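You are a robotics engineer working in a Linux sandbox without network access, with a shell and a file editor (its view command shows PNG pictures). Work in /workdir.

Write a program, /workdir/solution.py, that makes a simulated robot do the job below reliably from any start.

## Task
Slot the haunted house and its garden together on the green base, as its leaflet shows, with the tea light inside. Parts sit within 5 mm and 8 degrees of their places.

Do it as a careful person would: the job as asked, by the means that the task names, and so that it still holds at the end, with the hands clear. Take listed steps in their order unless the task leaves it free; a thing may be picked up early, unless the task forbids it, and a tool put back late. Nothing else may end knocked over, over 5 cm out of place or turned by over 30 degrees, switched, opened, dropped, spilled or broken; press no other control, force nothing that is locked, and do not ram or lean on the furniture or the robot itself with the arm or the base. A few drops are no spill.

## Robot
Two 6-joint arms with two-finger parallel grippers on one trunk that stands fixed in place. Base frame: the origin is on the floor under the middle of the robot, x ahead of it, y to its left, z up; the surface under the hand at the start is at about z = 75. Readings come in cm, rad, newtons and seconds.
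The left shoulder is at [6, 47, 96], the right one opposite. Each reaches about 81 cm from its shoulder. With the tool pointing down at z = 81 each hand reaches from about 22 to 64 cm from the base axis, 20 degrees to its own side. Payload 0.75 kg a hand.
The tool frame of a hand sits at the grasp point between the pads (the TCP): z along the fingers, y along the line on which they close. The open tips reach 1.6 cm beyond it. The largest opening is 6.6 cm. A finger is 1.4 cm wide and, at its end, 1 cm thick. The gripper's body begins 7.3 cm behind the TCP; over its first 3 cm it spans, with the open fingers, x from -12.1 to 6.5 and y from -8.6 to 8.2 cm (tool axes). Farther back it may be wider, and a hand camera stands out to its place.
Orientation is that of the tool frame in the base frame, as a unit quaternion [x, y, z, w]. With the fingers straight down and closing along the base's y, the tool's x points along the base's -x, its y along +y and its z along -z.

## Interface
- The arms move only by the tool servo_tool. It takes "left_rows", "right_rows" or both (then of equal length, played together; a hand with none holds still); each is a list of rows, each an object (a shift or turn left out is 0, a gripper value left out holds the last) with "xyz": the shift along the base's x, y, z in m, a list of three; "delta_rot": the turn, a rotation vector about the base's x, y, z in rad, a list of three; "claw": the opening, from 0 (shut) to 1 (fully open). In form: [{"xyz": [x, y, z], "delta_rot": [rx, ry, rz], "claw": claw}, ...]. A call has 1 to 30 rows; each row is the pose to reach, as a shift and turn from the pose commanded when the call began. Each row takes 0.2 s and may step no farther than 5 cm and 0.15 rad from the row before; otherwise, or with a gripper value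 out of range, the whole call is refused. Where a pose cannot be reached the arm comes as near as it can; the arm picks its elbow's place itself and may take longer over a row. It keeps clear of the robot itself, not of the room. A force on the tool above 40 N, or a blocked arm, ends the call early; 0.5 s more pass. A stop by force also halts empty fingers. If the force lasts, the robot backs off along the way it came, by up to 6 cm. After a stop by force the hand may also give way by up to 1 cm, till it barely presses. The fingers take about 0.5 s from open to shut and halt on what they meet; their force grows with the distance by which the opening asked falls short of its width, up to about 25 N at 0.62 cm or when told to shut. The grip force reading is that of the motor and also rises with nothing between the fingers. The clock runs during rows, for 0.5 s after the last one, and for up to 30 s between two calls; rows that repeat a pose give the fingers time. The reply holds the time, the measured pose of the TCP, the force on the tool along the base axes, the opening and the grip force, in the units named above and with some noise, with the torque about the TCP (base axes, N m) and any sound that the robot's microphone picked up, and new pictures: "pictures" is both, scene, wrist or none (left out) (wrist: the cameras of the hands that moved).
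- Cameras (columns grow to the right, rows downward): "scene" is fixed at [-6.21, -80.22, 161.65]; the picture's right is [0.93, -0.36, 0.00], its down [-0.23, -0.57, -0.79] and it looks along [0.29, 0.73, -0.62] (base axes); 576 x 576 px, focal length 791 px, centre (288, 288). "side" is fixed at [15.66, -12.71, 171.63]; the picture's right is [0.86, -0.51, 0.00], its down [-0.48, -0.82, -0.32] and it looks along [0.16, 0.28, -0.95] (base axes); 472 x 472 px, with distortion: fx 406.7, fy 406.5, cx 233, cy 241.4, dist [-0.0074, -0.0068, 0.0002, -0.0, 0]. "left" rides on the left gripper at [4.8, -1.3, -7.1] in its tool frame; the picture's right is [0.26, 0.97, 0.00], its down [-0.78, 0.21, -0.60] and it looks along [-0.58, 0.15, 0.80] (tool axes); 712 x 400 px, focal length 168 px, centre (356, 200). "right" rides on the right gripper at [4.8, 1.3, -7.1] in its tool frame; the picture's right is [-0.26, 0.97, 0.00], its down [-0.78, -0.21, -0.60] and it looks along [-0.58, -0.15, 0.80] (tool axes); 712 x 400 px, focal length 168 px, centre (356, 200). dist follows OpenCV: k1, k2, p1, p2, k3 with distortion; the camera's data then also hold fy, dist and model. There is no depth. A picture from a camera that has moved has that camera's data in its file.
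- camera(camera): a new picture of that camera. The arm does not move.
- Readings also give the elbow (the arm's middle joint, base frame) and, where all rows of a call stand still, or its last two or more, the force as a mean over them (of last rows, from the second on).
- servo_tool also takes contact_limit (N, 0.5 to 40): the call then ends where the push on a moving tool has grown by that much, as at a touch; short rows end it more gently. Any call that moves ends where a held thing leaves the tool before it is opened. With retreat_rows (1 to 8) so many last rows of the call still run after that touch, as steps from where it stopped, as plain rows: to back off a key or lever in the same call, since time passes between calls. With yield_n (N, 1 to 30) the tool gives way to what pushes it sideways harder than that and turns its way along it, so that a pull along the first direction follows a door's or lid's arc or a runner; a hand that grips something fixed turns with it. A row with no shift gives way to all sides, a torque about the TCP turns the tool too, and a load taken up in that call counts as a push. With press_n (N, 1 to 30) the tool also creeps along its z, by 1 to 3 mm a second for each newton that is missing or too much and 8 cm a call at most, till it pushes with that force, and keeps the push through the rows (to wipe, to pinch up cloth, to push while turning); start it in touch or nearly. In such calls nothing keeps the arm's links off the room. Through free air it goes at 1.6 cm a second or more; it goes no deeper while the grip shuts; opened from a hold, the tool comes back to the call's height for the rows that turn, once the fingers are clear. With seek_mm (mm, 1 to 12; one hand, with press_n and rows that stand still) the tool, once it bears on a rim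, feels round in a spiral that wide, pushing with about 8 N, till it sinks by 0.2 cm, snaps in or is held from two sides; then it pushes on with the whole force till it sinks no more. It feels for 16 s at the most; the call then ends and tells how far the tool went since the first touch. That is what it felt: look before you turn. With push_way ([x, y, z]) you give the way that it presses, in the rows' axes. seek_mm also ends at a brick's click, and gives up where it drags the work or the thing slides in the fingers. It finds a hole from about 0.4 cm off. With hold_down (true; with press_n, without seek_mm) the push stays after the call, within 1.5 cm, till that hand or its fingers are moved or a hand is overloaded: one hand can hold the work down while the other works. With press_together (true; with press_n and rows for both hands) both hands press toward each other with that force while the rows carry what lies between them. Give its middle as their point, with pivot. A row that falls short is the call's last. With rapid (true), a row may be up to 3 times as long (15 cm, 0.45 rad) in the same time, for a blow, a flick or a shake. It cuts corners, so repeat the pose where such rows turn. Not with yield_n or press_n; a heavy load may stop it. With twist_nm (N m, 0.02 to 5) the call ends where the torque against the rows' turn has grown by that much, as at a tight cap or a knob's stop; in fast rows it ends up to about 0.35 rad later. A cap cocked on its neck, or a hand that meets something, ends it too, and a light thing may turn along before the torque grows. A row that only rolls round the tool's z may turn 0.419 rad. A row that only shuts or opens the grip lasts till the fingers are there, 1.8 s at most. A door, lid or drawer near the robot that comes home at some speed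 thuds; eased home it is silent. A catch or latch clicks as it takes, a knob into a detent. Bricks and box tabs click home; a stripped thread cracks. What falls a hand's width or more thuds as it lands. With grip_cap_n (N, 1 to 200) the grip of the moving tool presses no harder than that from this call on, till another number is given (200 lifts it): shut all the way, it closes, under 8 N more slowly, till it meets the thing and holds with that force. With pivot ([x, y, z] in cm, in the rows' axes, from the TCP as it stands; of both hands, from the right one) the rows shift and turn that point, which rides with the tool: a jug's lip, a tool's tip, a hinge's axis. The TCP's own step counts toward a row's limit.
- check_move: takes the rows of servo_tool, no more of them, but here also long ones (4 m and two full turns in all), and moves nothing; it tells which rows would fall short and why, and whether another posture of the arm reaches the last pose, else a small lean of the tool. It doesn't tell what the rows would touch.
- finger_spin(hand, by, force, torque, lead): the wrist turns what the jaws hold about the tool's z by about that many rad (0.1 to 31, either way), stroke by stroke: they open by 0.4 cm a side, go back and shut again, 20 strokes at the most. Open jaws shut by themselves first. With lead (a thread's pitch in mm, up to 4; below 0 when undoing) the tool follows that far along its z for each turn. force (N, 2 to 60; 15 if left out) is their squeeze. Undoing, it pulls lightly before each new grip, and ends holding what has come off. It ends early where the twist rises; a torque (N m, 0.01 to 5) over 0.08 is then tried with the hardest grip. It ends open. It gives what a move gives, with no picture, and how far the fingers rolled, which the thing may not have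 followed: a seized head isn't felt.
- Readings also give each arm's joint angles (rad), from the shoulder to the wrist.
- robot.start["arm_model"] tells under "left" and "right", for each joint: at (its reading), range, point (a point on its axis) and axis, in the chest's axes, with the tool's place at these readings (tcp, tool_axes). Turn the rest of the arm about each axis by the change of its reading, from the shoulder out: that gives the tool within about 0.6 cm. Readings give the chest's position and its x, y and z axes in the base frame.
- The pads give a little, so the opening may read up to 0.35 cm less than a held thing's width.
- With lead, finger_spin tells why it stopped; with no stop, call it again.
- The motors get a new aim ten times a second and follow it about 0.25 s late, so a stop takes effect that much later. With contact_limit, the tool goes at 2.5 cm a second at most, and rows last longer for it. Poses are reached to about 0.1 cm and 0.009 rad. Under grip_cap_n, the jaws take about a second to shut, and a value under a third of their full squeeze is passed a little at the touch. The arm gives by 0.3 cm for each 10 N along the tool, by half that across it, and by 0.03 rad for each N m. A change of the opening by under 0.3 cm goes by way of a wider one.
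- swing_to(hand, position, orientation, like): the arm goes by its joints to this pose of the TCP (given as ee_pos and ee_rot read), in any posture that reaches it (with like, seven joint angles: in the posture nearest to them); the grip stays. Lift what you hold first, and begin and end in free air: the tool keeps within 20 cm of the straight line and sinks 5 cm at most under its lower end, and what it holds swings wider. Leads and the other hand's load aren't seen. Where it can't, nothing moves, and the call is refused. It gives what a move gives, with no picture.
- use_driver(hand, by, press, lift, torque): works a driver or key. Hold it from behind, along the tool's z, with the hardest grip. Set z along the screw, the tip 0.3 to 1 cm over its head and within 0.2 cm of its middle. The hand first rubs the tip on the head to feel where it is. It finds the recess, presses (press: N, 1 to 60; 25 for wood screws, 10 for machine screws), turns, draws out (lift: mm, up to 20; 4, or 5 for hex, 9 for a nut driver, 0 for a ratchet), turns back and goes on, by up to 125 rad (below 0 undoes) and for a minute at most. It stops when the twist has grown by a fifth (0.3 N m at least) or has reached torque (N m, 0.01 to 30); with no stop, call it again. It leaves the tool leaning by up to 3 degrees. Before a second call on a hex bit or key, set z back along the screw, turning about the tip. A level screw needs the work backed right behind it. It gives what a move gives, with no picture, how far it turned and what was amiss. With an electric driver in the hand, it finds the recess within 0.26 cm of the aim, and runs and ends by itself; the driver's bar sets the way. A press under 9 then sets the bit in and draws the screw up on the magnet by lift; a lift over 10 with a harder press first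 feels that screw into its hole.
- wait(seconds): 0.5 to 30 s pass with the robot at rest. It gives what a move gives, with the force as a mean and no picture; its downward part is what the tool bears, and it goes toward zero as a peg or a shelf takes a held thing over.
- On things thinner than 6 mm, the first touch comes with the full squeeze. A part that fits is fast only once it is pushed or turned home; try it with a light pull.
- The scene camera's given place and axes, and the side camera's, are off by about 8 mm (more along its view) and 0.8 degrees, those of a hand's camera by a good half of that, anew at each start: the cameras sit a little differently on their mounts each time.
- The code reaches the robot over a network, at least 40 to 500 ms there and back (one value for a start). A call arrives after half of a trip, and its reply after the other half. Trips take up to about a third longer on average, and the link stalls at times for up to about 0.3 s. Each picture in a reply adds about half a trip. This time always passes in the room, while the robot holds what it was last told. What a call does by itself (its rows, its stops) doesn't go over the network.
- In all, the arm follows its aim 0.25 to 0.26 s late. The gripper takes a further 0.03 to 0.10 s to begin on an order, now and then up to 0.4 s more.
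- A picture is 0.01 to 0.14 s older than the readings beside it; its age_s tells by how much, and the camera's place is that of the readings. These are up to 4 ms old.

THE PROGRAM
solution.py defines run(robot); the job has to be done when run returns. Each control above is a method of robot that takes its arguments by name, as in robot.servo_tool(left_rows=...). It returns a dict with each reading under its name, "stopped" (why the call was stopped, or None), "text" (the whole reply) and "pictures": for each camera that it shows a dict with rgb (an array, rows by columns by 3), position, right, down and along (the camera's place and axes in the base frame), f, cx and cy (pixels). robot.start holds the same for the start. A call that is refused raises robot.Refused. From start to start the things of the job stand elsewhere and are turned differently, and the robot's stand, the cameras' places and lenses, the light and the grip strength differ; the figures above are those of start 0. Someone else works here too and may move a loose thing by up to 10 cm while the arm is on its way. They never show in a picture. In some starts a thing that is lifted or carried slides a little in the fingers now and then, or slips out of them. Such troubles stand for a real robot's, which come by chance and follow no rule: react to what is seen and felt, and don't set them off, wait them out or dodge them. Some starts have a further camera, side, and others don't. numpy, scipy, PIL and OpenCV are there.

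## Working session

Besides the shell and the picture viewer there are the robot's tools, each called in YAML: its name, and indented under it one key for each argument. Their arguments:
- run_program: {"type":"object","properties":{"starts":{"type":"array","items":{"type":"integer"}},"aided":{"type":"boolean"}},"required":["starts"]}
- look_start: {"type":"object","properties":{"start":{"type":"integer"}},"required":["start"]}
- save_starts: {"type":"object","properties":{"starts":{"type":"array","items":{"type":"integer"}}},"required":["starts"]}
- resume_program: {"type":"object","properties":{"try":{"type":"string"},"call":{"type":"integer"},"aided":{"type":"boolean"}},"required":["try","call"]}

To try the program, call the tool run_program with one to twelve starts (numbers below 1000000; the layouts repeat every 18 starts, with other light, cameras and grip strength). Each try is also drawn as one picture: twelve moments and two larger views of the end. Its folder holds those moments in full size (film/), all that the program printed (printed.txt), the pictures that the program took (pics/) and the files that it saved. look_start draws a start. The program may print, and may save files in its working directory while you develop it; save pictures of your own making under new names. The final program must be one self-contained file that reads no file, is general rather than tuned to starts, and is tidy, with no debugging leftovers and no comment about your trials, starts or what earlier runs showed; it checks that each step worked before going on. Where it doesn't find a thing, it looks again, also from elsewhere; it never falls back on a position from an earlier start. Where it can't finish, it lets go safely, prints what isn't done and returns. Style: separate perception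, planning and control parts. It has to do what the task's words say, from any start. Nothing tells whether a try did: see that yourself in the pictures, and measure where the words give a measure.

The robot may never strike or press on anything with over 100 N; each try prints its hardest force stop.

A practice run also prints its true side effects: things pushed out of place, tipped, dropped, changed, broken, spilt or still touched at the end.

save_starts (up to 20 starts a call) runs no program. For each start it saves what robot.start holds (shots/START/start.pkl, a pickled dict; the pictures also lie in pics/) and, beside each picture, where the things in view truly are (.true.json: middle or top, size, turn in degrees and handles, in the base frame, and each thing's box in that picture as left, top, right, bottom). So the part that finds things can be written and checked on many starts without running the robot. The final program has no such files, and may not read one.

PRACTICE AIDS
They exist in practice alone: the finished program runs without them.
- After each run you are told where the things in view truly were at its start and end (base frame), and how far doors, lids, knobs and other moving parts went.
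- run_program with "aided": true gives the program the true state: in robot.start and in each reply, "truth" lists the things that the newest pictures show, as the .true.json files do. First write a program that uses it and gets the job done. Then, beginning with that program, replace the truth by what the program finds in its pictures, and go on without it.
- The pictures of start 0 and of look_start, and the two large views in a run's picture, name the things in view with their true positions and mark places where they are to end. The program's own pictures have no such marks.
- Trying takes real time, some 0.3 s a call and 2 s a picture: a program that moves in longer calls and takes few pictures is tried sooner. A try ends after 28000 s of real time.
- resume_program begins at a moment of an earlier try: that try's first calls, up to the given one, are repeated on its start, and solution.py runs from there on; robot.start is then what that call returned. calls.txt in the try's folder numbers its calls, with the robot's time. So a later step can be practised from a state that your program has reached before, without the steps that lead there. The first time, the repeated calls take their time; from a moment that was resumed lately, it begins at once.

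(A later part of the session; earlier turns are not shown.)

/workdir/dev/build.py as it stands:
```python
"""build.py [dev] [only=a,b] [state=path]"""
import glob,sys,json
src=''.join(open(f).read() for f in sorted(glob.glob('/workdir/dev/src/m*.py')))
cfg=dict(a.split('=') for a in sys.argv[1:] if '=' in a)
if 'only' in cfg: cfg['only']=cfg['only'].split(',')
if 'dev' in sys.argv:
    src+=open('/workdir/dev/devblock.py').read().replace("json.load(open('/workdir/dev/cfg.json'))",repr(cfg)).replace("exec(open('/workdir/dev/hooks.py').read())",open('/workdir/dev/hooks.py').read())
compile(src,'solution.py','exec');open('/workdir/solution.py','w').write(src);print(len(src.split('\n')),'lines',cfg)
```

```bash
        return self.height(name, place) < 0.3 and distance < 0.8 and angle < (14 if SHAPES[name].round else 8)

    def release(self, name, side, place):
        """Opens the fingers, draws them off and checks that the part stays."""
        world, arms = self.world, self.arms
        board = "base" if place.final else place.parent
        seat = world.within(place.parent, board) @ place.local
        self.stations[name].append((board, seat))
        arms.relax(side)
        arms.grip(side, opening(name, releasing=True))
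        world.put(name, board, seat, spread(0.15, 4 if SHAPES[name].round else 2))
        self.withdraw(side, 1.0)
        self.look(other(side), side, focus=name)
        if not self.confirm(name):
            raise Setback("it did not stay where it was put")
        if place.final and self.in_place(name):
            world.put(name, board, seat, SEATED)

    # ---- The steps ---------------------------------------------------------------------------

    def in_place(self, name):
        if name not in self.world.local or self.world.parent[name] in SIDES:
            return False
        distance, angle = deviation(name, self.world.within(name, "base"), STEPS[name])
        return distance < 0.42 and angle < 7

    def advance(self, name):
        """Moves a part one leg on: to its place, or to where it can be gripped anew."""
        world = self.world
        if world.parent[name] not in SIDES:
            transfer = plan_transfer(world, name)
            if transfer is None:
                raise Setback("no grip was found for it")
            self.take(name, transfer)
        self.look_at_load(name, world.parent[name])
        transfer = plan_transfer(world, name)
        if transfer is None:
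            raise Setback("no way was found to put it down")
        self.put(name, transfer.side, transfer.place)

    def recover(self, name):
        """Lifts the hands clear and finds out where a part is, unless it is still in the fingers."""
        world, last = self.world, None
        held = name in world.local and self.in_fingers(name)
        if name in world.local:
            last = world.centre(name)
            if world.parent[name] in SIDES and not held:
                last[2] = ground(world, last)[0]
                world.forget(name)
        for side in SIDES:
            self.withdraw(side)
        if not held and not self.search(name, last):
            world.forget(name)
            raise Setback("it was not found")

    def fit(self, name):
        """Takes a part to its place, and starts afresh after a setback. Returns whether it got there."""
        unsure = name not in self.world.local or name in PUMPKINS
        for _ in range(ATTEMPTS):
            try:
                if unsure:
                    self.recover(name)
                if not self.in_place(name):
                    self.advance(name)
                if self.in_place(name):
                    return True
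                unsure = name in PUMPKINS
            except Setback as setback:
                print(f"{name}: {setback}")
                unsure = True
        return False

    def pair_pumpkins(self):
        """Gives the left hole to the pumpkin that lies nearer to the left arm."""
        world = self.world
        if all(name in world.local for name in PUMPKINS):
            first, second = (np.linalg.norm(world.centre(name) - world.chains["left"].shoulder) for name in PUMPKINS)
            if second < first:
                world.swap(*PUMPKINS)

    def let_go(self, name):
        """Sets a part that is still held down on a free spot."""
        world, arms = self.world, self.arms
        if name in world.local and (side := world.parent[name]) in SIDES:
            with contextlib.suppress(Setback):
                for place in spare_ground(world, name, 1)[:1]:
                    spot = moved(world.frame(side), place.frame(world)[:3, 3] - world.frame(name)[:3, 3])
                    self.go(side, Traveller(world, side, with_other_arm=False).free_above(spot, 2))
            lowest = apply(world.frame(name), SHAPES[name].corners)[:, 2].min()
            arms.line(side, moved(world.frame(side), (TABLE_Z - lowest) * UP), 0.5, contact_limit=8)
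            arms.grip(side, opening(name, releasing=True))
            world.attach(name, None)
            self.withdraw(side, 1.0)

    def run(self):
        done = set()
        try:
            self.survey()
            self.pair_pumpkins()
            for name in STEPS:
                if NEEDS.get(name) in (None, *done) and self.fit(name):
                    done.add(name)
                self.let_go(name)
            for side in SIDES:
                self.park(side)
        except Setback as setback:
            print(setback)
        left = [name for name in STEPS if name not in done]
        print("Not done: " + ", ".join(left) if left else "All parts are in their places.")


def run(robot):
    Job(robot).run()
E
sed -i 's/^import copy$/import contextlib\nimport copy/' dev/src/m0_geometry.py
python3 - <<'E'
def sub(path,a,b):
    s=open(path).read();assert s.count(a)==1,(path,a,s.count(a));open(path,'w').write(s.replace(a,b))
d='/workdir/dev/devblock.py'
s=open(d).read()
a=s.index('_look0 = Job.look');b=s.index('def _wrap')
s=s[:a]+'''def _logged(f, held):
    def g(self, *a, **k):
        _S['depth'] = _S.get('depth', 0) + 1
        try: r = f(self, *a, **k)
        finally: _S['depth'] -= 1
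        if _S['depth'] or not _S['looks']: return r
        w = self.world; L = _S['looks'][-1]; focus = a[0] if held else k.get('focus')
        L.update(after=_snap(w), focus=focus, seen=[dict(v.seen) for v in self.views])
        with open('looks.pkl', 'ab') as o: pickle.dump(L, o)
        _S['looks'].clear()
        msg = ' | '.join(f"{v.side[0]}: base {v.seen.get('base')}" + (f" F {v.seen.get(focus)}" if focus else '') for v in self.views)
        if focus and focus in w.local:
            msg += f"  in base {_rel(w.within(focus, 'base'))}"
            if w.parent[focus] in SIDES: msg += f" tip {pinch_frame(w, focus)[:3,3]} lean {angle_between(w.local[focus][:3,2], -UP):.0f} {r}"
        bad = [(v.side[0], n, s) for v in self.views for n, s in v.seen.items() if s[0] > 35 and s[1] < 0.35 and n != focus]
        say('   look', msg, bad or '')
        return r
    return g
Job.look = _logged(Job.look, False); Job.look_at_load = _logged(Job.look_at_load, True)
_find0 = find
def find(world, views, name, *a, **k):
    t = time.process_time(); r = _find0(world, views, name, *a, **k)
    say('   find', name, len(views), r, f"{world.parent[name]} {_rel(world.frame(name))} tilt {angle_between(world.frame(name)[:3,2], UP):.0f}" if r else '', f"{time.process_time() - t:.1f}s")
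    return r
'''+s[b:]
s=s.replace('command=job.arms.command','aim=job.arms.aim').replace("job.arms.command, job.arms.play = st['command']","job.arms.aim, job.arms.play = st['aim']").replace("'views', 'fit', 'survey')","'views', 'sightings', 'fit', 'survey', 'pair_pumpkins')").replace("job.survey = lambda: None","job.survey = job.pair_pumpkins = lambda: None")
s=s.replace("if _CFG.get('only') and name not in _CFG['only']: return False","if _CFG.get('only') and name not in _CFG['only']: return job.in_place(name)\n        if _CFG.get('state') and job.in_place(name): return True")
open(d,'w').write(s)
open('/workdir/dev/hooks.py','w').write('''_wrap(Job, 'take', lambda s, n, t: f"{n} {t.side} lean {angle_between((t.source @ t.grip)[:3,2], -UP):.0f} pinch {apply(t.grip, TIP)} at {t.source[:3,3]} tilt {angle_between(t.source[:3,2], UP):.0f} -> {t.place.parent} {t.place.final}")
_wrap(Job, 'put', lambda s, n, side, p: f"{n} {side} {p.parent} {p.final} {p.local[:3,3]}")
_wrap(Job, 'sits', None, lambda s, r, n, side, p: f"{r} h {s.height(n, p):.2f} {np.array(deviation(n, s.world.frame(n), p.frame(s.world)))}")
_wrap(Job, 'search', lambda s, *a: a)
_wrap(Job, 'survey', lambda s: '', lambda s, r: '\\n'.join(f"{n} {_rel(s.world.frame(n))}" for n in s.world.things() if n not in RACKED) + f"\\n{ {k: np.degrees(v) for k, v in s.world.offset.items()} }")
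_wrap(Job, 'park', lambda s, a: a)
_wrap(Arms, 'grip', None, lambda s, r, side, gap: f"{gap:.2f} gap {s.world.gaps[side]} force {s.reply[side + '_gripper_force']}")
_settle0 = Arms.settle
def _settle(s, side, tool, about, *a, **k):
    n = _S['n']; r = _settle0(s, side, tool, about, *a, **k); m = s.miss(side, tool, about)
    say(f"    settle {_S['n'] - n} calls -> {r:.1f} {m[:3]} {np.degrees(m[3:])}"); return r
Arms.settle = _settle
_line0 = Arms.line
def _line(s, side, tool, *b, **k):
    a = s.world.frame(side); r = _line0(s, side, tool, *b, **k)
    if k or not r: say(f"    line {r} asked {tool[:3,3] - a[:3,3]} got {s.world.frame(side)[:3,3] - a[:3,3]} force {s.reply[side + '_wrist_force']} gap {s.world.gaps[side]}")
    return r
Arms.line = _line
''')
f='/workdir/dev/fake.py'
sub(f,'''    eng.track=lambda *a:Sighting(50,1)
    def find(world,views,name,around=None,radius=13):
        lay(world,name,L[name]);return True
''','''    eng.track=lambda *a:Sighting(50,1)
    def find(world,views,name,around=None,guesses=()):
        if name not in world.local: layall(world,name,L[name])
        return True
''')
sub(f,'''def main(k):''','''def layall(w,n,T):
    r=contents(w,n);lay(w,n,T)
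    for p,pl in r.items(): w.put(p,n,pl,IN_SLOT)
def main(k):''')
sub('/workdir/dev/p2.py','lay(w,n,T)','layall(w,n,T)')
E
(python3 dev/fake.py 6 > dev/o1.txt 2>&1 &); python3 dev/fake.py 1 > dev/o2.txt 2>&1; sleep 20; cat dev/o1.txt dev/o2.txt
```

```text
   take tea light left lean 0 stretch 0.91 [ 0.84  0.93  1.03 -0.    1.18 -0.2 ] pinch [0.  0.  1.1]
   put tea light left base True 
6 tea light True cpu 3.2 calls 21 rows 87 pics 10
   take door wall left lean 0 stretch 0.57 [ 0.24  0.13  2.11 -0.    0.9  -1.33] pinch [0.  0.  8.2]
   put door wall left base True 
6 door wall True cpu 0.7 calls 21 rows 72 pics 9
   take rear wall left lean 0 stretch 0.64 [ 0.21  0.24  1.95 -0.    0.95 -1.36] pinch [0.  0.  8.2]
   put rear wall left base True 
6 rear wall True cpu 0.7 calls 21 rows 75 pics 9
   take first side wall left lean 0 stretch 0.49 [ 0.27  0.14  2.31 -0.    0.69 -1.3 ] pinch [0.  0.  4.7]
   put first side wall left base True 
6 first side wall True cpu 1.3 calls 26 rows 139 pics 9
   take second side wall left lean 0 stretch 0.43 [ 0.32  0.04  2.46 -0.    0.65 -1.25] pinch [0.  0.  4.7]
   put second side wall left base True 
6 second side wall True cpu 0.9 calls 24 rows 114 pics 9
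   take roof left lean 0 stretch 0.78 [0.6  0.58 1.54 0.   1.02 0.6 ] pinch [0.   0.   0.74]
   put roof left base True 
6 roof True cpu 1.4 calls 26 rows 139 pics 10
   take bat right lean 36 stretch 0.53 [ 0.69  0.41  2.22  1.42  0.48 -2.17] pinch [0.   1.25 1.6 ]
   put bat right roof True 
6 bat True cpu 6.2 calls 24 rows 117 pics 9
   take forked tree left lean 18 stretch 0.93 [ 0.94  0.93  0.94  0.21  1.03 -0.72] pinch [0.  0.  3.4]
   put forked tree left base True 
6 forked tree True cpu 1.4 calls 24 rows 157 pics 9
   take tall tree left lean 27 stretch 0.98 [ 0.97  1.07  0.62  0.29  1.07 -0.69] pinch [0.  2.2 6.8]
   put tall tree left forked tree True 
6 tall tree True cpu 1.2 calls 25 rows 146 pics 9
   take gravestone left lean 27 stretch 0.81 [ 1.04  0.72  1.45  0.42  0.6  -0.83] pinch [0. 0. 2.]
   put gravestone left base True 
6 gravestone True cpu 1.2 calls 23 rows 136 pics 9
   take ghost right lean 9 stretch 0.71 [ 0.82  0.47  1.77  0.15  0.79 -0.85] pinch [0.  0.  3.6]
   put ghost right base True 
6 ghost True cpu 1.8 calls 23 rows 121 pics 9
   take moon right lean 18 stretch 0.82 [ 0.7   0.58  1.4   0.29  0.97 -1.01] pinch [0.  0.  8.6]
   put moon right base True 
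6 moon True cpu 0.9 calls 21 rows 67 pics 9
   take first pumpkin right lean 36 stretch 0.75 [ 0.99  0.7   1.65  0.74  1.03 -2.29] pinch [ 0.   -0.49  1.02]
   put first pumpkin right garden rack False [ 6.7  -2.24  0.66]
   take first pumpkin left lean 39 stretch 0.94 [ 0.9   1.05  0.91  0.63  0.72 -1.06] pinch [0.   0.08 0.61]
   put first pumpkin left base True 
6 first pumpkin True cpu 40.2 calls 56 rows 374 pics 23
   take second pumpkin right lean 9 stretch 0.69 [ 0.78  0.54  1.8  -0.07  0.95 -0.31] pinch [0.   0.08 0.61]
   put second pumpkin right base True 
6 second pumpkin True cpu 3.7 calls 29 rows 191 pics 12
   take gate right lean 27 stretch 0.72 [ 0.85  0.55  1.72  0.57  0.59 -1.16] pinch [0.  0.  3.3]
   put gate right base True 
6 gate True cpu 2.3 calls 22 rows 103 pics 9
   take first fence left lean 9 stretch 0.38 [ 0.52  0.08  2.56 -0.25  0.59 -0.84] pinch [0.  0.  1.2]
   put first fence left base True 
6 first fence True cpu 6.1 calls 24 rows 147 pics 9
   take second fence left lean 9 stretch 0.32 [ 0.63  0.    2.69 -0.24  0.56 -0.73] pinch [0.  0.  1.2]
   put second fence left base True 
6 second fence True cpu 1.2 calls 21 rows 89 pics 9
TOTAL 6 74.68280863761902 437 2303 176
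   take tea light left lean 36 stretch 0.94 [ 0.72  1.07  0.88  0.08  0.56 -0.12] pinch [ 0.   -0.29  1.2 ]
   put tea light left base True 
1 tea light True cpu 1.5 calls 22 rows 100 pics 10
   take door wall left lean 0 stretch 0.83 [ 0.27  0.58  1.39 -0.    1.17 -1.31] pinch [0.  0.  8.2]
   put door wall left base True 
1 door wall True cpu 1.3 calls 23 rows 131 pics 9
   take rear wall left lean 0 stretch 0.89 [ 0.24  0.72  1.13 -0.    1.29 -1.33] pinch [0.  0.  8.2]
   put rear wall left base True 
1 rear wall True cpu 0.7 calls 21 rows 81 pics 9
   take first side wall left lean 0 stretch 0.75 [ 0.29  0.53  1.65 -0.    0.97 -1.28] pinch [0.  0.  4.7]
   put first side wall left base True 
1 first side wall True cpu 1.2 calls 25 rows 129 pics 9
   take second side wall left lean 0 stretch 0.68 [ 0.32  0.43  1.83 -0.    0.88 -1.25] pinch [0.  0.  4.7]
   put second side wall left base True 
1 second side wall True cpu 0.8 calls 24 rows 102 pics 9
   take roof left lean 18 stretch 0.93 [ 0.6   0.91  0.95 -0.17  1.01  0.55] pinch [0.   0.   0.74]
   put roof left base True 
1 roof True cpu 0.8 calls 23 rows 71 pics 10
   take bat right lean 36 stretch 0.71 [ 0.37  0.62  1.77  0.95  0.74 -1.92] pinch [0.   1.25 1.6 ]
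   put bat right roof True 
1 bat True cpu 4.3 calls 24 rows 121 pics 9
   take forked tree right lean 9 stretch 0.97 [ 0.59  0.99  0.7   0.13  1.37 -1.  ] pinch [0.   1.75 6.3 ]
   put forked tree right base False [-7.4 -7.8  0. ]
   take forked tree left lean 9 stretch 0.82 [ 0.95  0.67  1.41  0.13  0.95 -0.81] pinch [0.  0.  3.4]
   put forked tree left base True 
1 forked tree True cpu 4.3 calls 46 rows 260 pics 18
   take tall tree right lean 9 stretch 0.91 [ 0.49  0.8   1.05  0.15  1.22 -1.13] pinch [0.  0.  7.4]
   put tall tree right base False [-7.4 -7.8 -1. ]
   take tall tree left lean 9 stretch 0.80 [ 0.92  0.58  1.48  0.13  0.97 -0.84] pinch [0.  2.2 6.8]
   put tall tree left forked tree True 
1 tall tree True cpu 4.5 calls 49 rows 288 pics 18
   take gravestone right lean 9 stretch 0.87 [ 0.71  0.79  1.23  0.14  1.02 -0.93] pinch [0. 0. 2.]
   put gravestone right base False [-7.4 -7.8  0. ]
   take gravestone left lean 18 stretch 0.95 [ 1.07  1.    0.85 -0.18  1.55 -0.59] pinch [0. 0. 2.]
   put gravestone left base True 
1 gravestone True cpu 3.8 calls 47 rows 258 pics 18
   take ghost right lean 9 stretch 0.85 [ 0.53  0.72  1.31  0.16  1.04 -1.11] pinch [0.  0.  3.6]
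   put ghost right base True 
1 ghost True cpu 1.1 calls 22 rows 111 pics 9
   take moon right lean 27 stretch 0.96 [ 0.42  0.94  0.77  0.45  1.25 -1.26] pinch [0.  0.  8.6]
   put moon right base True 
1 moon True cpu 0.7 calls 21 rows 65 pics 9
   take first pumpkin right lean 3 stretch 0.58 [ 0.75  0.4   2.1  -0.03  0.7  -0.4 ] pinch [ 0.   -0.35  0.75]
   put first pumpkin right base False [ -4.73 -10.97   0.66]
   take first pumpkin left lean 21 stretch 0.84 [ 1.11  0.78  1.33 -0.4   0.87  1.23] pinch [0.   0.23 0.65]
   put first pumpkin left base True 
1 first pumpkin True cpu 30.9 calls 62 rows 345 pics 27
   take second pumpkin right lean 18 stretch 0.83 [ 0.33  0.76  1.39  0.37  0.87 -1.32] pinch [ 0.   -0.15  0.62]
   put second pumpkin right base True 
1 second pumpkin True cpu 3.6 calls 29 rows 185 pics 12
   take gate right lean 27 stretch 0.85 [0.55 0.78 1.29 0.53 0.88 1.82] pinch [0.  0.  2.9]
   put gate right base True 
1 gate True cpu 1.3 calls 22 rows 93 pics 9
   take first fence left lean 0 stretch 0.61 [ 0.35  0.39  2.02 -0.    0.74 -1.22] pinch [0.  0.  1.2]
   put first fence left base True 
1 first fence True cpu 1.3 calls 24 rows 159 pics 9
   take second fence left lean 0 stretch 0.55 [ 0.4   0.3   2.18 -0.    0.67 -1.17] pinch [0.  0.  1.2]
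   put second fence left base True 
1 second fence True cpu 0.7 calls 21 rows 77 pics 9
TOTAL 1 63.09139919281006 511 2599 207
```

```bash
cd /workdir; python3 dev/build.py dev
```

```text
2282 lines {}
```

run_program:
  starts: [19,24]
  aided: true

```text
start 19: the program ran to its end; ended at 1656 s after 884 calls; force stops 0; side effects: none; picture: runs/011_start19/film.png
truly, at the start (base frame, cm): slotted lawn base middle [42.5, 10.5, 75.7], turned -97.0 degrees; rear house wall middle [57.5, 34.5, 81.2], turned -90.0 degrees; door house wall middle [53.3, 34.5, 81.2], turned -90.0 degrees; short house wall middle [49.1, 34.5, 78.8], turned -90.0 degrees; short house wall middle [44.9, 34.5, 78.8], turned -90.0 degrees; plywood bat middle [45.8, -17.8, 77.2], turned -90.0 degrees; forked tree middle [54.2, -9.8, 80.9], turned -90.0 degrees; tall tree middle [54.2, -18.4, 80.9], turned -90.0 degrees; plywood moon middle [58.4, -14.0, 81.5], turned -90.0 degrees; plywood ghost middle [50.0, -18.0, 78.8], turned -90.0 degrees; plywood gravestone middle [45.8, -9.8, 77.9], turned -90.0 degrees; picket fence middle [40.7, 34.5, 77.4], turned -90.0 degrees; picket fence middle [36.5, 34.5, 77.4], turned -90.0 degrees; garden gate middle [50.0, -9.8, 78.3], turned -90.0 degrees; wooden pumpkin middle [31.2, -24.6, 76.3], turned 67.0 degrees; wooden pumpkin middle [54.1, -24.5, 76.8], turned -38.0 degrees
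truly, at the end (base frame, cm): slotted lawn base middle [43.2, 11.0, 75.7], turned -98.0 degrees; rear house wall middle [49.3, 10.1, 81.2], turned -98.0 degrees; door house wall middle [43.0, 11.1, 81.2], turned -98.0 degrees; short house wall middle [45.6, 6.7, 79.8], turned -8.0 degrees; short house wall middle [46.7, 14.5, 79.8], turned 172.0 degrees; plywood bat middle [45.0, -4.8, 78.3], turned 106.0 degrees; forked tree middle [48.8, 20.3, 80.9], turned -98.0 degrees; tall tree middle [48.8, 20.4, 81.9], turned -8.0 degrees; plywood moon middle [47.9, -7.7, 76.6], turned -6.0 degrees; plywood ghost middle [42.7, 0.7, 78.8], turned -98.0 degrees; plywood gravestone middle [41.8, 21.2, 77.9], turned 83.0 degrees; picket fence middle [34.8, 4.4, 77.4], turned -98.0 degrees; picket fence middle [36.9, 19.7, 77.4], turned -98.0 degrees; garden gate middle [35.9, 12.1, 78.3], turned -98.0 degrees; wooden pumpkin middle [40.0, 15.7, 77.5], turned 48.0 degrees; wooden pumpkin middle [38.6, 6.4, 77.5], turned -89.0 degrees
 force 0.1
[856 1604s]    look r: base (272, 0.86) F (64, 0.68) | l: base (202, 0.81) F (96, 0.82)  in base [-7.42 -7.82  0.11] [-0.33  0.41  0.21] [('l', 'moon', (74, 0.04)), ('l', 'roof', (150, 0.04))]
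[856 1604s] ===== second fence
[856 1604s] take second fence left lean 0 pinch [0.  0.  1.2] at [36.19 35.16 76.46] tilt 0 -> base True
[858 1610s]    look l: base (21, 0.83) F (102, 0.86)  in base [-9.94 22.36  0.04] [0.15 0.15 8.36] [('l', 'roof', (39, 0.05))]
[859 1612s]     settle 1 calls -> 0.5 [ 0.16  0.13 -0.13] [0.11 0.4  0.31]
[860 1614s]     line True asked [ 0.13  0.16 -2.28] got [ 0.14  0.4  -2.18] force [1.6, -1.3, 1.7] gap 1.89
[862 1616s]     settle 2 calls -> 0.6 [-0.07  0.07 -0.07] [-0.3   0.21  0.21]
[863 1617s]   grip -> 0.00 gap 0.14 force 31.0
[866 1621s]    look l: base (0, 0.0) F (125, 0.77)  in base [-9.63 22.26  3.69] [0.1  0.36 8.73] tip [-0.01  0.05  1.09] lean 0 True 
[866 1621s] put second fence left base True [-7.4  7.8  0. ]
[869 1626s]    look r: base (274, 0.84) F (70, 0.77) | l: base (177, 0.87) F (124, 0.75)  in base [-7.38  7.73  6.66] [0.05 0.4  0.3 ] tip [-0.03  0.06  1.14] lean 0 True [('r', 'leaflet', (50, 0.28)), ('r', 'roof', (41, 0.11))]
[871 1630s]     settle 2 calls -> 0.4 [-0.02 -0.02  0.01] [-0.07  0.58  0.28]
[872 1631s]    look l: base (191, 0.87) F (129, 0.77)  in base [-7.39  7.89  1.32] [ 0.82 -0.57 -0.31] tip [-0.02  0.05  1.13] lean 1 True 
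[872 1631s]     settle 0 calls -> 0.9 [-0.02 -0.11  0.03] [-0.82  0.57  0.31]
[873 1633s]     line True asked [ 0.    0.   -0.85] got [-0.07 -0.05 -0.41] force [-1.7, 2.1, 10.4] gap 0.14
[874 1634s]     line True asked [ 0.07  0.05 -0.85] got [ 0.   -0.06 -0.73] force [1.3, 0.2, 1.2] gap 0.14
[875 1636s]     line True asked [ 0.07  0.11 -0.85] got [ 0.01  0.03 -0.15] force [-1.3, 3.3, 14.4] gap 0.14
[876 1637s]     line True asked [ 0.06  0.08 -0.85] got [ 0.01 -0.01  0.  ] force [-2.3, 3.8, 16.2] gap 0.14
[877 1638s]    look r: base (247, 0.79) F (64, 0.8) | l: base (164, 0.83) F (112, 0.79)  in base [-7.41  7.76  0.04] [ 0.11 -0.54 -0.01] tip [-0.03  0.06  1.12] lean 1 True [('r', 'leaflet', (40, 0.28))]
[877 1638s]   sits -> True h 0.04 [0.06 0.55]
[879 1641s]   grip -> 1.10 gap 1.11 force 0.0
[881 1644s]    look r: base (250, 0.82) F (81, 0.83) | l: base (151, 0.89) F (91, 0.82)  in base [-7.43  7.74  0.07] [ 0.42  0.18 -0.03] [('r', 'roof', (39, 0.1))]
[881 1644s] park left
[882 1650s] park right
All parts are in their places.
[884 1656s] cpu 243.85295729199999

start 24: the program ran to its end; ended at 1161 s after 666 calls; force stops 0; side effects: none; picture: runs/011_start24/film.png
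truly, at the start (base frame, cm): slotted lawn base middle [28.4, 16.5, 75.7], turned -90.0 degrees; rear house wall middle [42.5, 39.5, 81.2], turned -90.0 degrees; door house wall middle [38.3, 39.5, 81.2], turned -90.0 degrees; short house wall middle [34.1, 39.5, 78.8], turned -90.0 degrees; short house wall middle [29.9, 39.5, 78.8], turned -90.0 degrees; plywood bat middle [30.8, -12.8, 77.2], turned -90.0 degrees; forked tree middle [39.2, -4.8, 80.9], turned -90.0 degrees; tall tree middle [39.2, -13.4, 80.9], turned -90.0 degrees; plywood moon middle [43.4, -9.0, 81.5], turned -90.0 degrees; plywood ghost middle [35.0, -13.0, 78.8], turned -90.0 degrees; plywood gravestone middle [30.8, -4.8, 77.9], turned -90.0 degrees; picket fence middle [25.7, 39.5, 77.4], turned -90.0 degrees; picket fence middle [21.5, 39.5, 77.4], turned -90.0 degrees; garden gate middle [35.0, -4.8, 78.3], turned -90.0 degrees; wooden pumpkin middle [19.9, -4.2, 76.3], turned 129.0 degrees; wooden pumpkin middle [34.2, -20.6, 76.8], turned 35.0 degrees
truly, at the end (base frame, cm): slotted lawn base middle [28.4, 16.8, 75.7], turned -90.0 degrees; rear house wall middle [34.6, 16.8, 81.2], turned -90.0 degrees; door house wall middle [28.2, 16.8, 81.2], turned -90.0 degrees; short house wall middle [31.4, 12.9, 79.8], turned 0.0 degrees; short house wall middle [31.4, 20.9, 79.8], turned 0.0 degrees; plywood bat middle [31.5, 16.9, 89.0], turned -91.0 degrees; forked tree middle [32.7, 26.9, 80.9], turned -90.0 degrees; tall tree middle [32.7, 26.9, 81.9], turned -178.0 degrees; plywood moon middle [34.8, 6.6, 81.5], turned -90.0 degrees; plywood ghost middle [29.4, 6.6, 78.8], turned -90.0 degrees; plywood gravestone middle [25.6, 26.9, 77.9], turned -90.0 degrees; picket fence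 middle [21.0, 9.1, 77.4], turned -90.0 degrees; picket fence middle [21.5, 39.5, 77.4], turned -90.0 degrees; garden gate middle [21.0, 16.9, 78.3], turned -90.0 degrees; wooden pumpkin middle [24.5, 21.1, 77.5], turned 133.0 degrees; wooden pumpkin middle [24.5, 11.6, 77.5], turned 169.0 degrees
 meet the robot's body; short by 0.6 cm and 0.0 rad)
[648 1126s]    TEXT left hand out of reach, approached as far as the arm can: row 1 (row 1: the arm would meet the robot's body; short by 0.7 cm and 0.0 rad)
[648 1126s]     settle 4 calls -> 26.0 [-0.24  0.23  3.91] [-0.6  -0.16 -0.19]
second fence: the fingers did not get round it
[649 1127s] search ('second fence', array([21.62, 39.29, 77.44]))
[651 1132s]    look l: base (141, 0.86) 
[653 1136s]    look l: base (184, 0.84) [('l', 'door wall', (36, 0.34))]
[653 1136s]    find second fence 2 True wall rack [21.61 39.34 76.44] [-0.24 -0.14 -0.16] tilt 0 2.5s
[653 1136s] take second fence left lean 0 pinch [0.  0.  1.2] at [21.61 39.34 76.44] tilt 0 -> base True
[655 1144s]    look l: base (63, 0.85) F (82, 0.75)  in base [-6.93 22.64 -0.  ] [-0.25 -0.06  0.17] 
[656 1146s]    TEXT left hand out of reach, approached as far as the arm can: row 8 (row 8: the arm would meet the robot's body; short by 0.4 cm and 0.0 rad)
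[657 1147s]    TEXT left hand out of reach, approached as far as the arm can: row 1 (row 1: the arm would meet the robot's body; short by 0.5 cm and 0.0 rad)
[658 1148s]    TEXT left hand out of reach, approached as far as the arm can: row 1 (row 1: the arm would meet the robot's body; short by 0.5 cm and 0.0 rad)
[658 1148s]     settle 3 calls -> 5.2 [-0.17  0.19  1.57] [-0.43  0.03  0.34]
[659 1149s]    TEXT left hand out of reach, approached as far as the arm can: row 1 (row 1: the arm would meet the robot's body; short by 0.5 cm and 0.0 rad)
[659 1149s]     line True asked [ 0.16 -0.18 -3.99] got [-0.08  0.04 -0.04] force [1.8, -0.4, 1.6] gap 1.89
[660 1150s]    TEXT left hand out of reach, approached as far as the arm can: row 1 (row 1: the arm would meet the robot's body; short by 0.7 cm and 0.0 rad)
[661 1150s]    TEXT left hand out of reach, approached as far as the arm can: row 1 (row 1: the arm would meet the robot's body; short by 0.6 cm and 0.0 rad)
[662 1151s]    TEXT left hand out of reach, approached as far as the arm can: row 1 (row 1: the arm would meet the robot's body; short by 0.7 cm and 0.0 rad)
[663 1152s]    TEXT left hand out of reach, approached as far as the arm can: row 1 (row 1: the arm would meet the robot's body; short by 0.7 cm and 0.0 rad)
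[663 1152s]     settle 4 calls -> 26.3 [-0.2   0.29  3.95] [-0.54 -0.02  0.39]
second fence: the fingers did not get round it
[663 1152s] park left
[664 1155s] park right
Not done: second fence
[666 1162s] cpu 194.182554735
```

```bash
ls /workdir/runs
```

```text
002_start17
003_start6
004_start13
005_start13
006_start6
007_start6
008_start6
009_start6
010_start6
011_start19
011_start24
```

View /workdir/runs/011_start19/film.png

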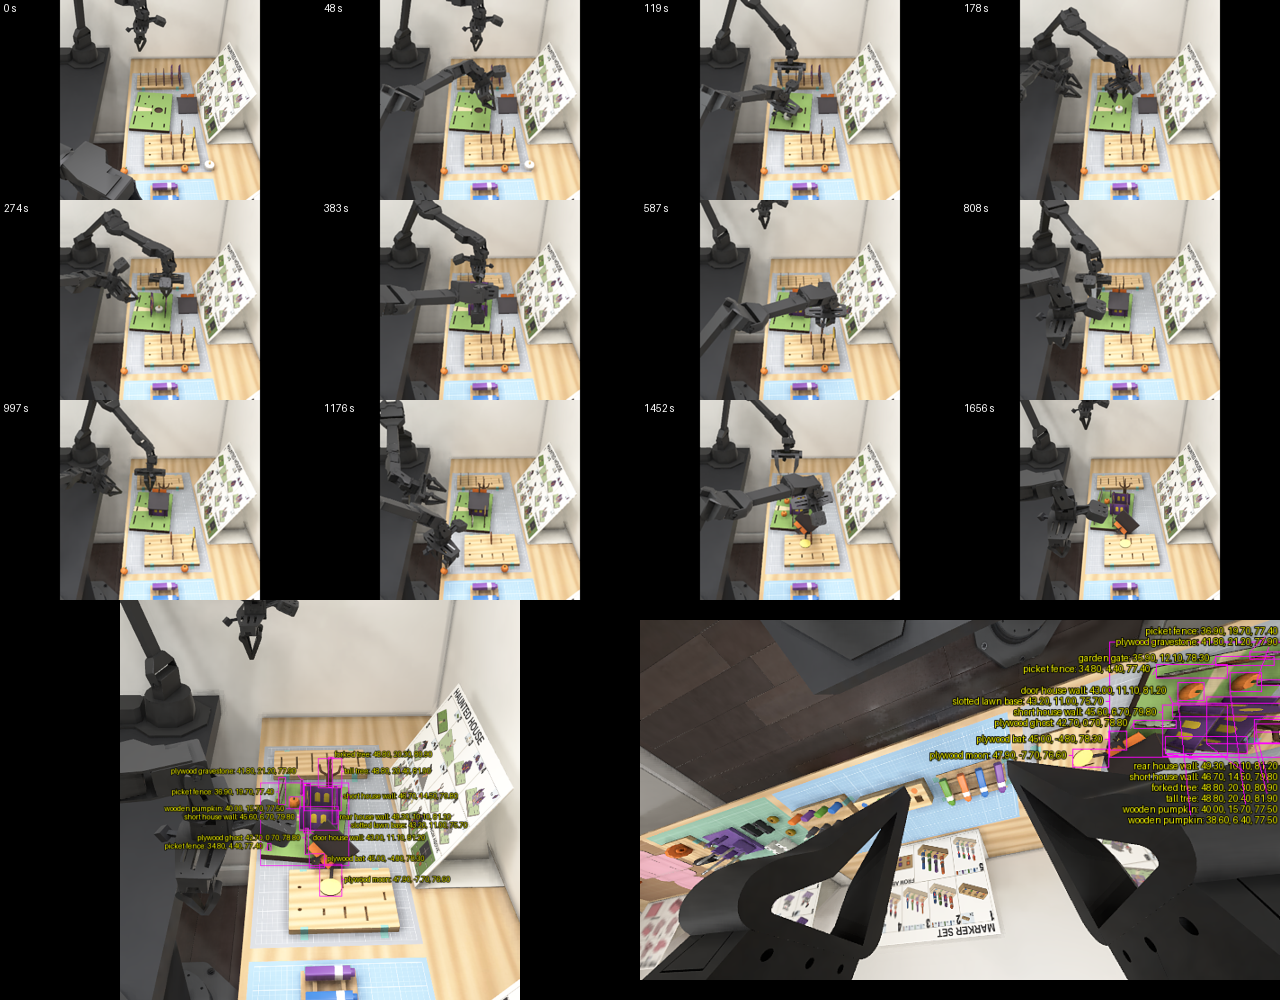

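```bash
cd /workdir; ls -la --time-style=full-iso runs/011_start19 runs/011_start24 | grep -E "state_6.pkl|end.pkl|printed|state_.\.pkl|state_1.\.pkl"; grep -vE "look |settle|line True|grip ->" runs/011_start19/printed.txt | cut -c1-200
```

```text
-rw-r--r--  1 agent agent    215905 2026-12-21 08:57:59.821217914 +0000 end.pkl
-rw-r--r--  1 agent agent     65503 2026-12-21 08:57:59.815610769 +0000 printed.txt
-rw-r--r--  1 agent agent    216230 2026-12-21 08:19:21.108907806 +0000 state_18.pkl
-rw-r--r--  1 agent agent    215905 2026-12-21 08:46:48.058146899 +0000 end.pkl
-rw-r--r--  1 agent agent     57822 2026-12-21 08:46:48.051640937 +0000 printed.txt
-rw-r--r--  1 agent agent    216230 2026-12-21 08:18:54.444415587 +0000 state_10.pkl
[0 0s] survey 
[3 6s]    find base 2 True None [42.35 10.17 76.5 ] [-0.02  0.01 -7.53] tilt 0 2.3s
[3 6s]    find wall rack 2 True None [46.92 34.6  76.49] [0.02 0.   0.71] tilt 0 1.5s
[3 6s]    find garden rack 2 True None [ 49.9  -13.89  76.5 ] [ 0.02 -0.01  0.8 ] tilt 0 1.7s
[6 17s]    find roof 4 True None [59.44 15.49 79.92] [ -0.03  -0.04 -88.93] tilt 0 2.9s
[6 17s]    find tea light 4 False  1.4s
[6 17s]    find first pumpkin 4 True None [ 31.4  -25.2   75.85] [-18.22  47.8   46.53] tilt 50 2.2s
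[6 17s]    find second pumpkin 4 True None [ 55.52 -24.55  76.05] [-60.83  14.14 145.65] tilt 46 2.2s
[6 17s] search ('tea light',)
[10 36s]    find tea light 2 False  0.6s
[14 49s]    find tea light 2 False  0.5s
[18 58s]    find tea light 2 True None [ 64.55 -21.91  75.04] [ 0.03 -0.02  1.96] tilt 0 0.4s
[18 58s]   survey -> base [42.61 11.04 76.45] [ 0.05 -0.02 -6.24]
wall rack [46.81 35.06 76.45] [0.15 0.06 0.96]
garden rack [ 50.16 -13.36  76.44] [ 0.09 -0.11  0.94]
leaflet [65.96 10.89 75.16] [-0.08  2.63  1.31]
roof [59.59 15.79 79.95] [ -0.05  -0.03 -89.03]
tea light [ 64.55 -21.91  75.04] [ 0.03 -0.02  1.96]
first pumpkin [ 31.42 -24.79  75.69] [-18.03  48.82  47.04]
second pumpkin [ 55.52 -24.17  76.07] [-58.22  14.52 143.44]
{'left': array([-0.32,  0.14, -0.16, -0.93,  1.19,  3.61]), 'right': array([ 1.17,  0.3 , -0.6 , -1.07, -2.07, -2.27])}
[18 58s] ===== tea light
[18 58s] take tea light right lean 27 pinch [ 0.   -0.23  1.15] at [ 64.55 -21.91  75.04] tilt 0 -> base False
[28 88s] put tea light right base False [-1.47 -5.97  0.  ]
[39 117s]   sits -> True h 0.23 [0.24 1.19]
[43 124s] take tea light left lean 1 pinch [0.  0.  1.1] at [40.6   5.37 76.6 ] tilt 1 -> base True
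[43 124s] park right
[56 151s] put tea light left base True [ 3.  -0.  -0.4]
[68 172s]   sits -> True h 0.01 [0.09 1.59]
[72 178s] ===== door wall
[72 178s] take door wall left lean 1 pinch [0.  0.  8.2] at [53.02 35.34 76.48] tilt 1 -> base True
[81 193s] put door wall left base True [-0.2  0.   0. ]
[94 212s]   sits -> False h 1.06 [1.11 0.72]
[106 228s]   sits -> True h 0.04 [0.07 0.81]
[110 234s] ===== rear wall
[110 234s] take rear wall left lean 0 pinch [0.  0.  8.2] at [57.21 35.46 76.46] tilt 0 -> base True
[121 252s] put rear wall left base True [ 6.2  0.  -0. ]
[134 272s]   sits -> True h 0.02 [0.08 0.34]
[138 278s] ===== first side wall
[138 278s] take first side wall left lean 0 pinch [0.  0.  4.7] at [48.77 35.33 75.39] tilt 0 -> base True
[146 292s] put first side wall left base True [ 3. -4. -0.]
[163 325s]   sits -> False h 0.43 [0.45 1.53]
[180 350s]   sits -> True h 0.08 [0.13 0.88]
[184 357s] ===== second side wall
[184 357s] take second side wall left lean 0 pinch [0.  0.  4.7] at [44.55 35.24 75.41] tilt 0 -> base True
[193 373s] put second side wall left base True [3. 4. 0.]
[213 402s]   sits -> True h 0.05 [0.13 0.83]
[217 409s] ===== roof
[217 409s] take roof left lean 18 pinch [0.   0.   0.74] at [59.52 15.92 79.92] tilt 0 -> base True
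[229 431s] put roof left base True [ 3.   0.  10.4]
[241 451s]   sits -> True h 0.02 [0.2  0.06]
[245 457s] ===== bat
[245 457s] take bat right lean 36 pinch [0.   1.25 1.6 ] at [ 46.29 -17.14  75.58] tilt 0 -> roof True
[254 478s] put bat right base False [-7.4 -7.8 -1. ]
[254 478s] park left
[269 509s]   sits -> True h -0.05 [0.08 1.07]
[273 516s] take bat left lean 1 pinch [ 0.   -1.25  1.6 ] at [34.35  4.24 75.39] tilt 1 -> roof True
[273 516s] park right
[283 540s] put bat left roof True [-0.    0.    0.41]
[301 567s]   sits -> True h 0.06 [0.06 1.6 ]
[305 574s] ===== forked tree
[305 574s] take forked tree right lean 18 pinch [0.   1.75 6.3 ] at [54.58 -9.02 76.44] tilt 0 -> base False
[305 574s] park left
[315 596s] put forked tree right base False [-7.4 -7.8  0. ]
[336 630s]   sits -> False h 1.00 [1.03 0.94]
[367 669s]   sits -> True h -0.05 [0.45 1.15]
[371 675s] take forked tree left lean 9 pinch [0.  0.  3.4] at [34.4   4.71 76.35] tilt 1 -> base True
[371 675s] park right
[384 702s] put forked tree left base True [ 4.3 10.   0. ]
[396 730s]   sits -> True h 0.00 [0.05 0.42]
[400 737s] ===== tall tree
[400 737s] take tall tree right lean 9 pinch [0.  0.  7.4] at [ 54.76 -17.63  75.39] tilt 0 -> base False
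[412 760s] put tall tree right base False [-7.4 -7.8 -1. ]
[426 789s]   sits -> True h 0.21 [0.22 0.88]
[430 795s] take tall tree left lean 9 pinch [0.  2.2 6.8] at [34.25  4.04 75.41] tilt 0 -> forked tree True
[430 795s] park right
[442 820s] put tall tree left forked tree True [0. 0. 0.]
[459 851s]   sits -> True h -0.05 [0.18 0.7 ]
[463 858s] ===== gravestone
[463 858s] take gravestone right lean 9 pinch [0. 0. 2.] at [46.2  -9.15 76.45] tilt 0 -> base False
[475 881s] put gravestone right base False [-7.4 -7.8  0. ]
[475 881s] park left
[488 907s]   sits -> False h 1.03 [1.1 1.1]
[505 927s]   sits -> True h 0.00 [0.12 1.01]
[509 934s] take gravestone left lean 17 pinch [0. 0. 2.] at [34.28  4.59 76.44] tilt 1 -> base True
[509 934s] park right
[521 959s] put gravestone left base True [-2.8 10.   0. ]
[543 999s]   sits -> False h 1.00 [1.12 1.16]
[555 1014s]   sits -> True h -0.01 [0.07 1.01]
[559 1021s] ===== ghost
[559 1021s] take ghost right lean 9 pinch [0.  0.  3.6] at [ 50.54 -17.27  76.47] tilt 0 -> base True
[573 1043s] put ghost right base True [  1.  -10.3   0. ]
[586 1071s]   sits -> False h 0.67 [0.68 2.64]
[597 1086s]   sits -> True h -0.01 [0.12 0.41]
[601 1093s] ===== moon
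[601 1093s] take moon right lean 27 pinch [0.  0.  8.6] at [ 58.89 -13.11  76.47] tilt 0 -> base True
[613 1112s] put moon right base True [  6.4 -10.3   0. ]
[624 1134s]   sits -> True h 0.02 [0.07 0.18]
[628 1141s] ===== first pumpkin
[629 1143s] search ('first pumpkin', array([ 31.85, -24.17,  76.23]))
[633 1151s]    find first pumpkin 2 True None [ 31.23 -24.77  75.83] [-18.91  49.92  45.45] tilt 52 1.1s
[633 1151s] take first pumpkin right lean 2 pinch [ 0.   -0.4   0.81] at [ 31.23 -24.77  75.83] tilt 52 -> base False
[642 1188s] put first pumpkin right base False [ -5.47 -11.71   0.66]
[642 1188s] park left
[652 1221s]   sits -> True h -0.01 [0.05 1.52]
[656 1228s] search ('first pumpkin', array([36.11,  0.97, 77.76]))
[656 1228s] park right
[662 1247s]    find first pumpkin 2 True base [36.02  0.23 77.16] [-34.75  41.79  79.79] tilt 50 2.2s
[662 1247s] take first pumpkin left lean 5 pinch [0.   0.35 0.75] at [36.02  0.23 77.16] tilt 50 -> base True
[670 1266s] put first pumpkin left base True [-3.9  4.2 -0. ]
[683 1295s]   sits -> False h 0.95 [1.06 0.95]
[698 1316s]   sits -> True h 0.15 [0.17 0.74]
[702 1324s] ===== second pumpkin
[702 1324s] search ('second pumpkin', array([ 54.84, -23.7 ,  76.78]))
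[706 1336s]    find second pumpkin 2 True None [ 54.78 -23.67  75.84] [-0.38  0.08  0.79] tilt 0 1.5s
[706 1336s] take second pumpkin right lean 18 pinch [ 0.   -0.15  0.62] at [ 54.78 -23.67  75.84] tilt 0 -> base True
[715 1355s] put second pumpkin right base True [-3.9 -5.2  0. ]
[715 1355s] park left
[732 1391s]   sits -> False h 0.76 [0.77 1.19]
[747 1411s]   sits -> False h 0.81 [0.91 9.35]
[765 1438s]   sits -> True h -0.02 [0.75 1.85]
[769 1446s] ===== gate
[769 1446s] take gate right lean 27 pinch [0.  0.  2.9] at [50.45 -9.02 76.44] tilt 0 -> base True
[780 1466s] put gate right base True [-7.4 -0.   0. ]
[800 1503s]   sits -> False h 0.88 [0.94 2.36]
[814 1521s]   sits -> True h -0.07 [0.07 0.87]
[818 1528s] ===== first fence
[818 1528s] take first fence left lean 0 pinch [0.  0.  1.2] at [40.4  35.24 76.46] tilt 0 -> base True
[827 1549s] put first fence left base True [-7.4 -7.8  0. ]
[827 1549s] park right
[842 1582s]   sits -> False h 1.05 [1.07 0.67]
[852 1597s]   sits -> True h 0.11 [0.11 0.49]
[856 1604s] ===== second fence
[856 1604s] take second fence left lean 0 pinch [0.  0.  1.2] at [36.19 35.16 76.46] tilt 0 -> base True
[866 1621s] put second fence left base True [-7.4  7.8  0. ]
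[877 1638s]   sits -> True h 0.04 [0.06 0.55]
[881 1644s] park left
[882 1650s] park right
All parts are in their places.
[884 1656s] cpu 243.85295729199999
```

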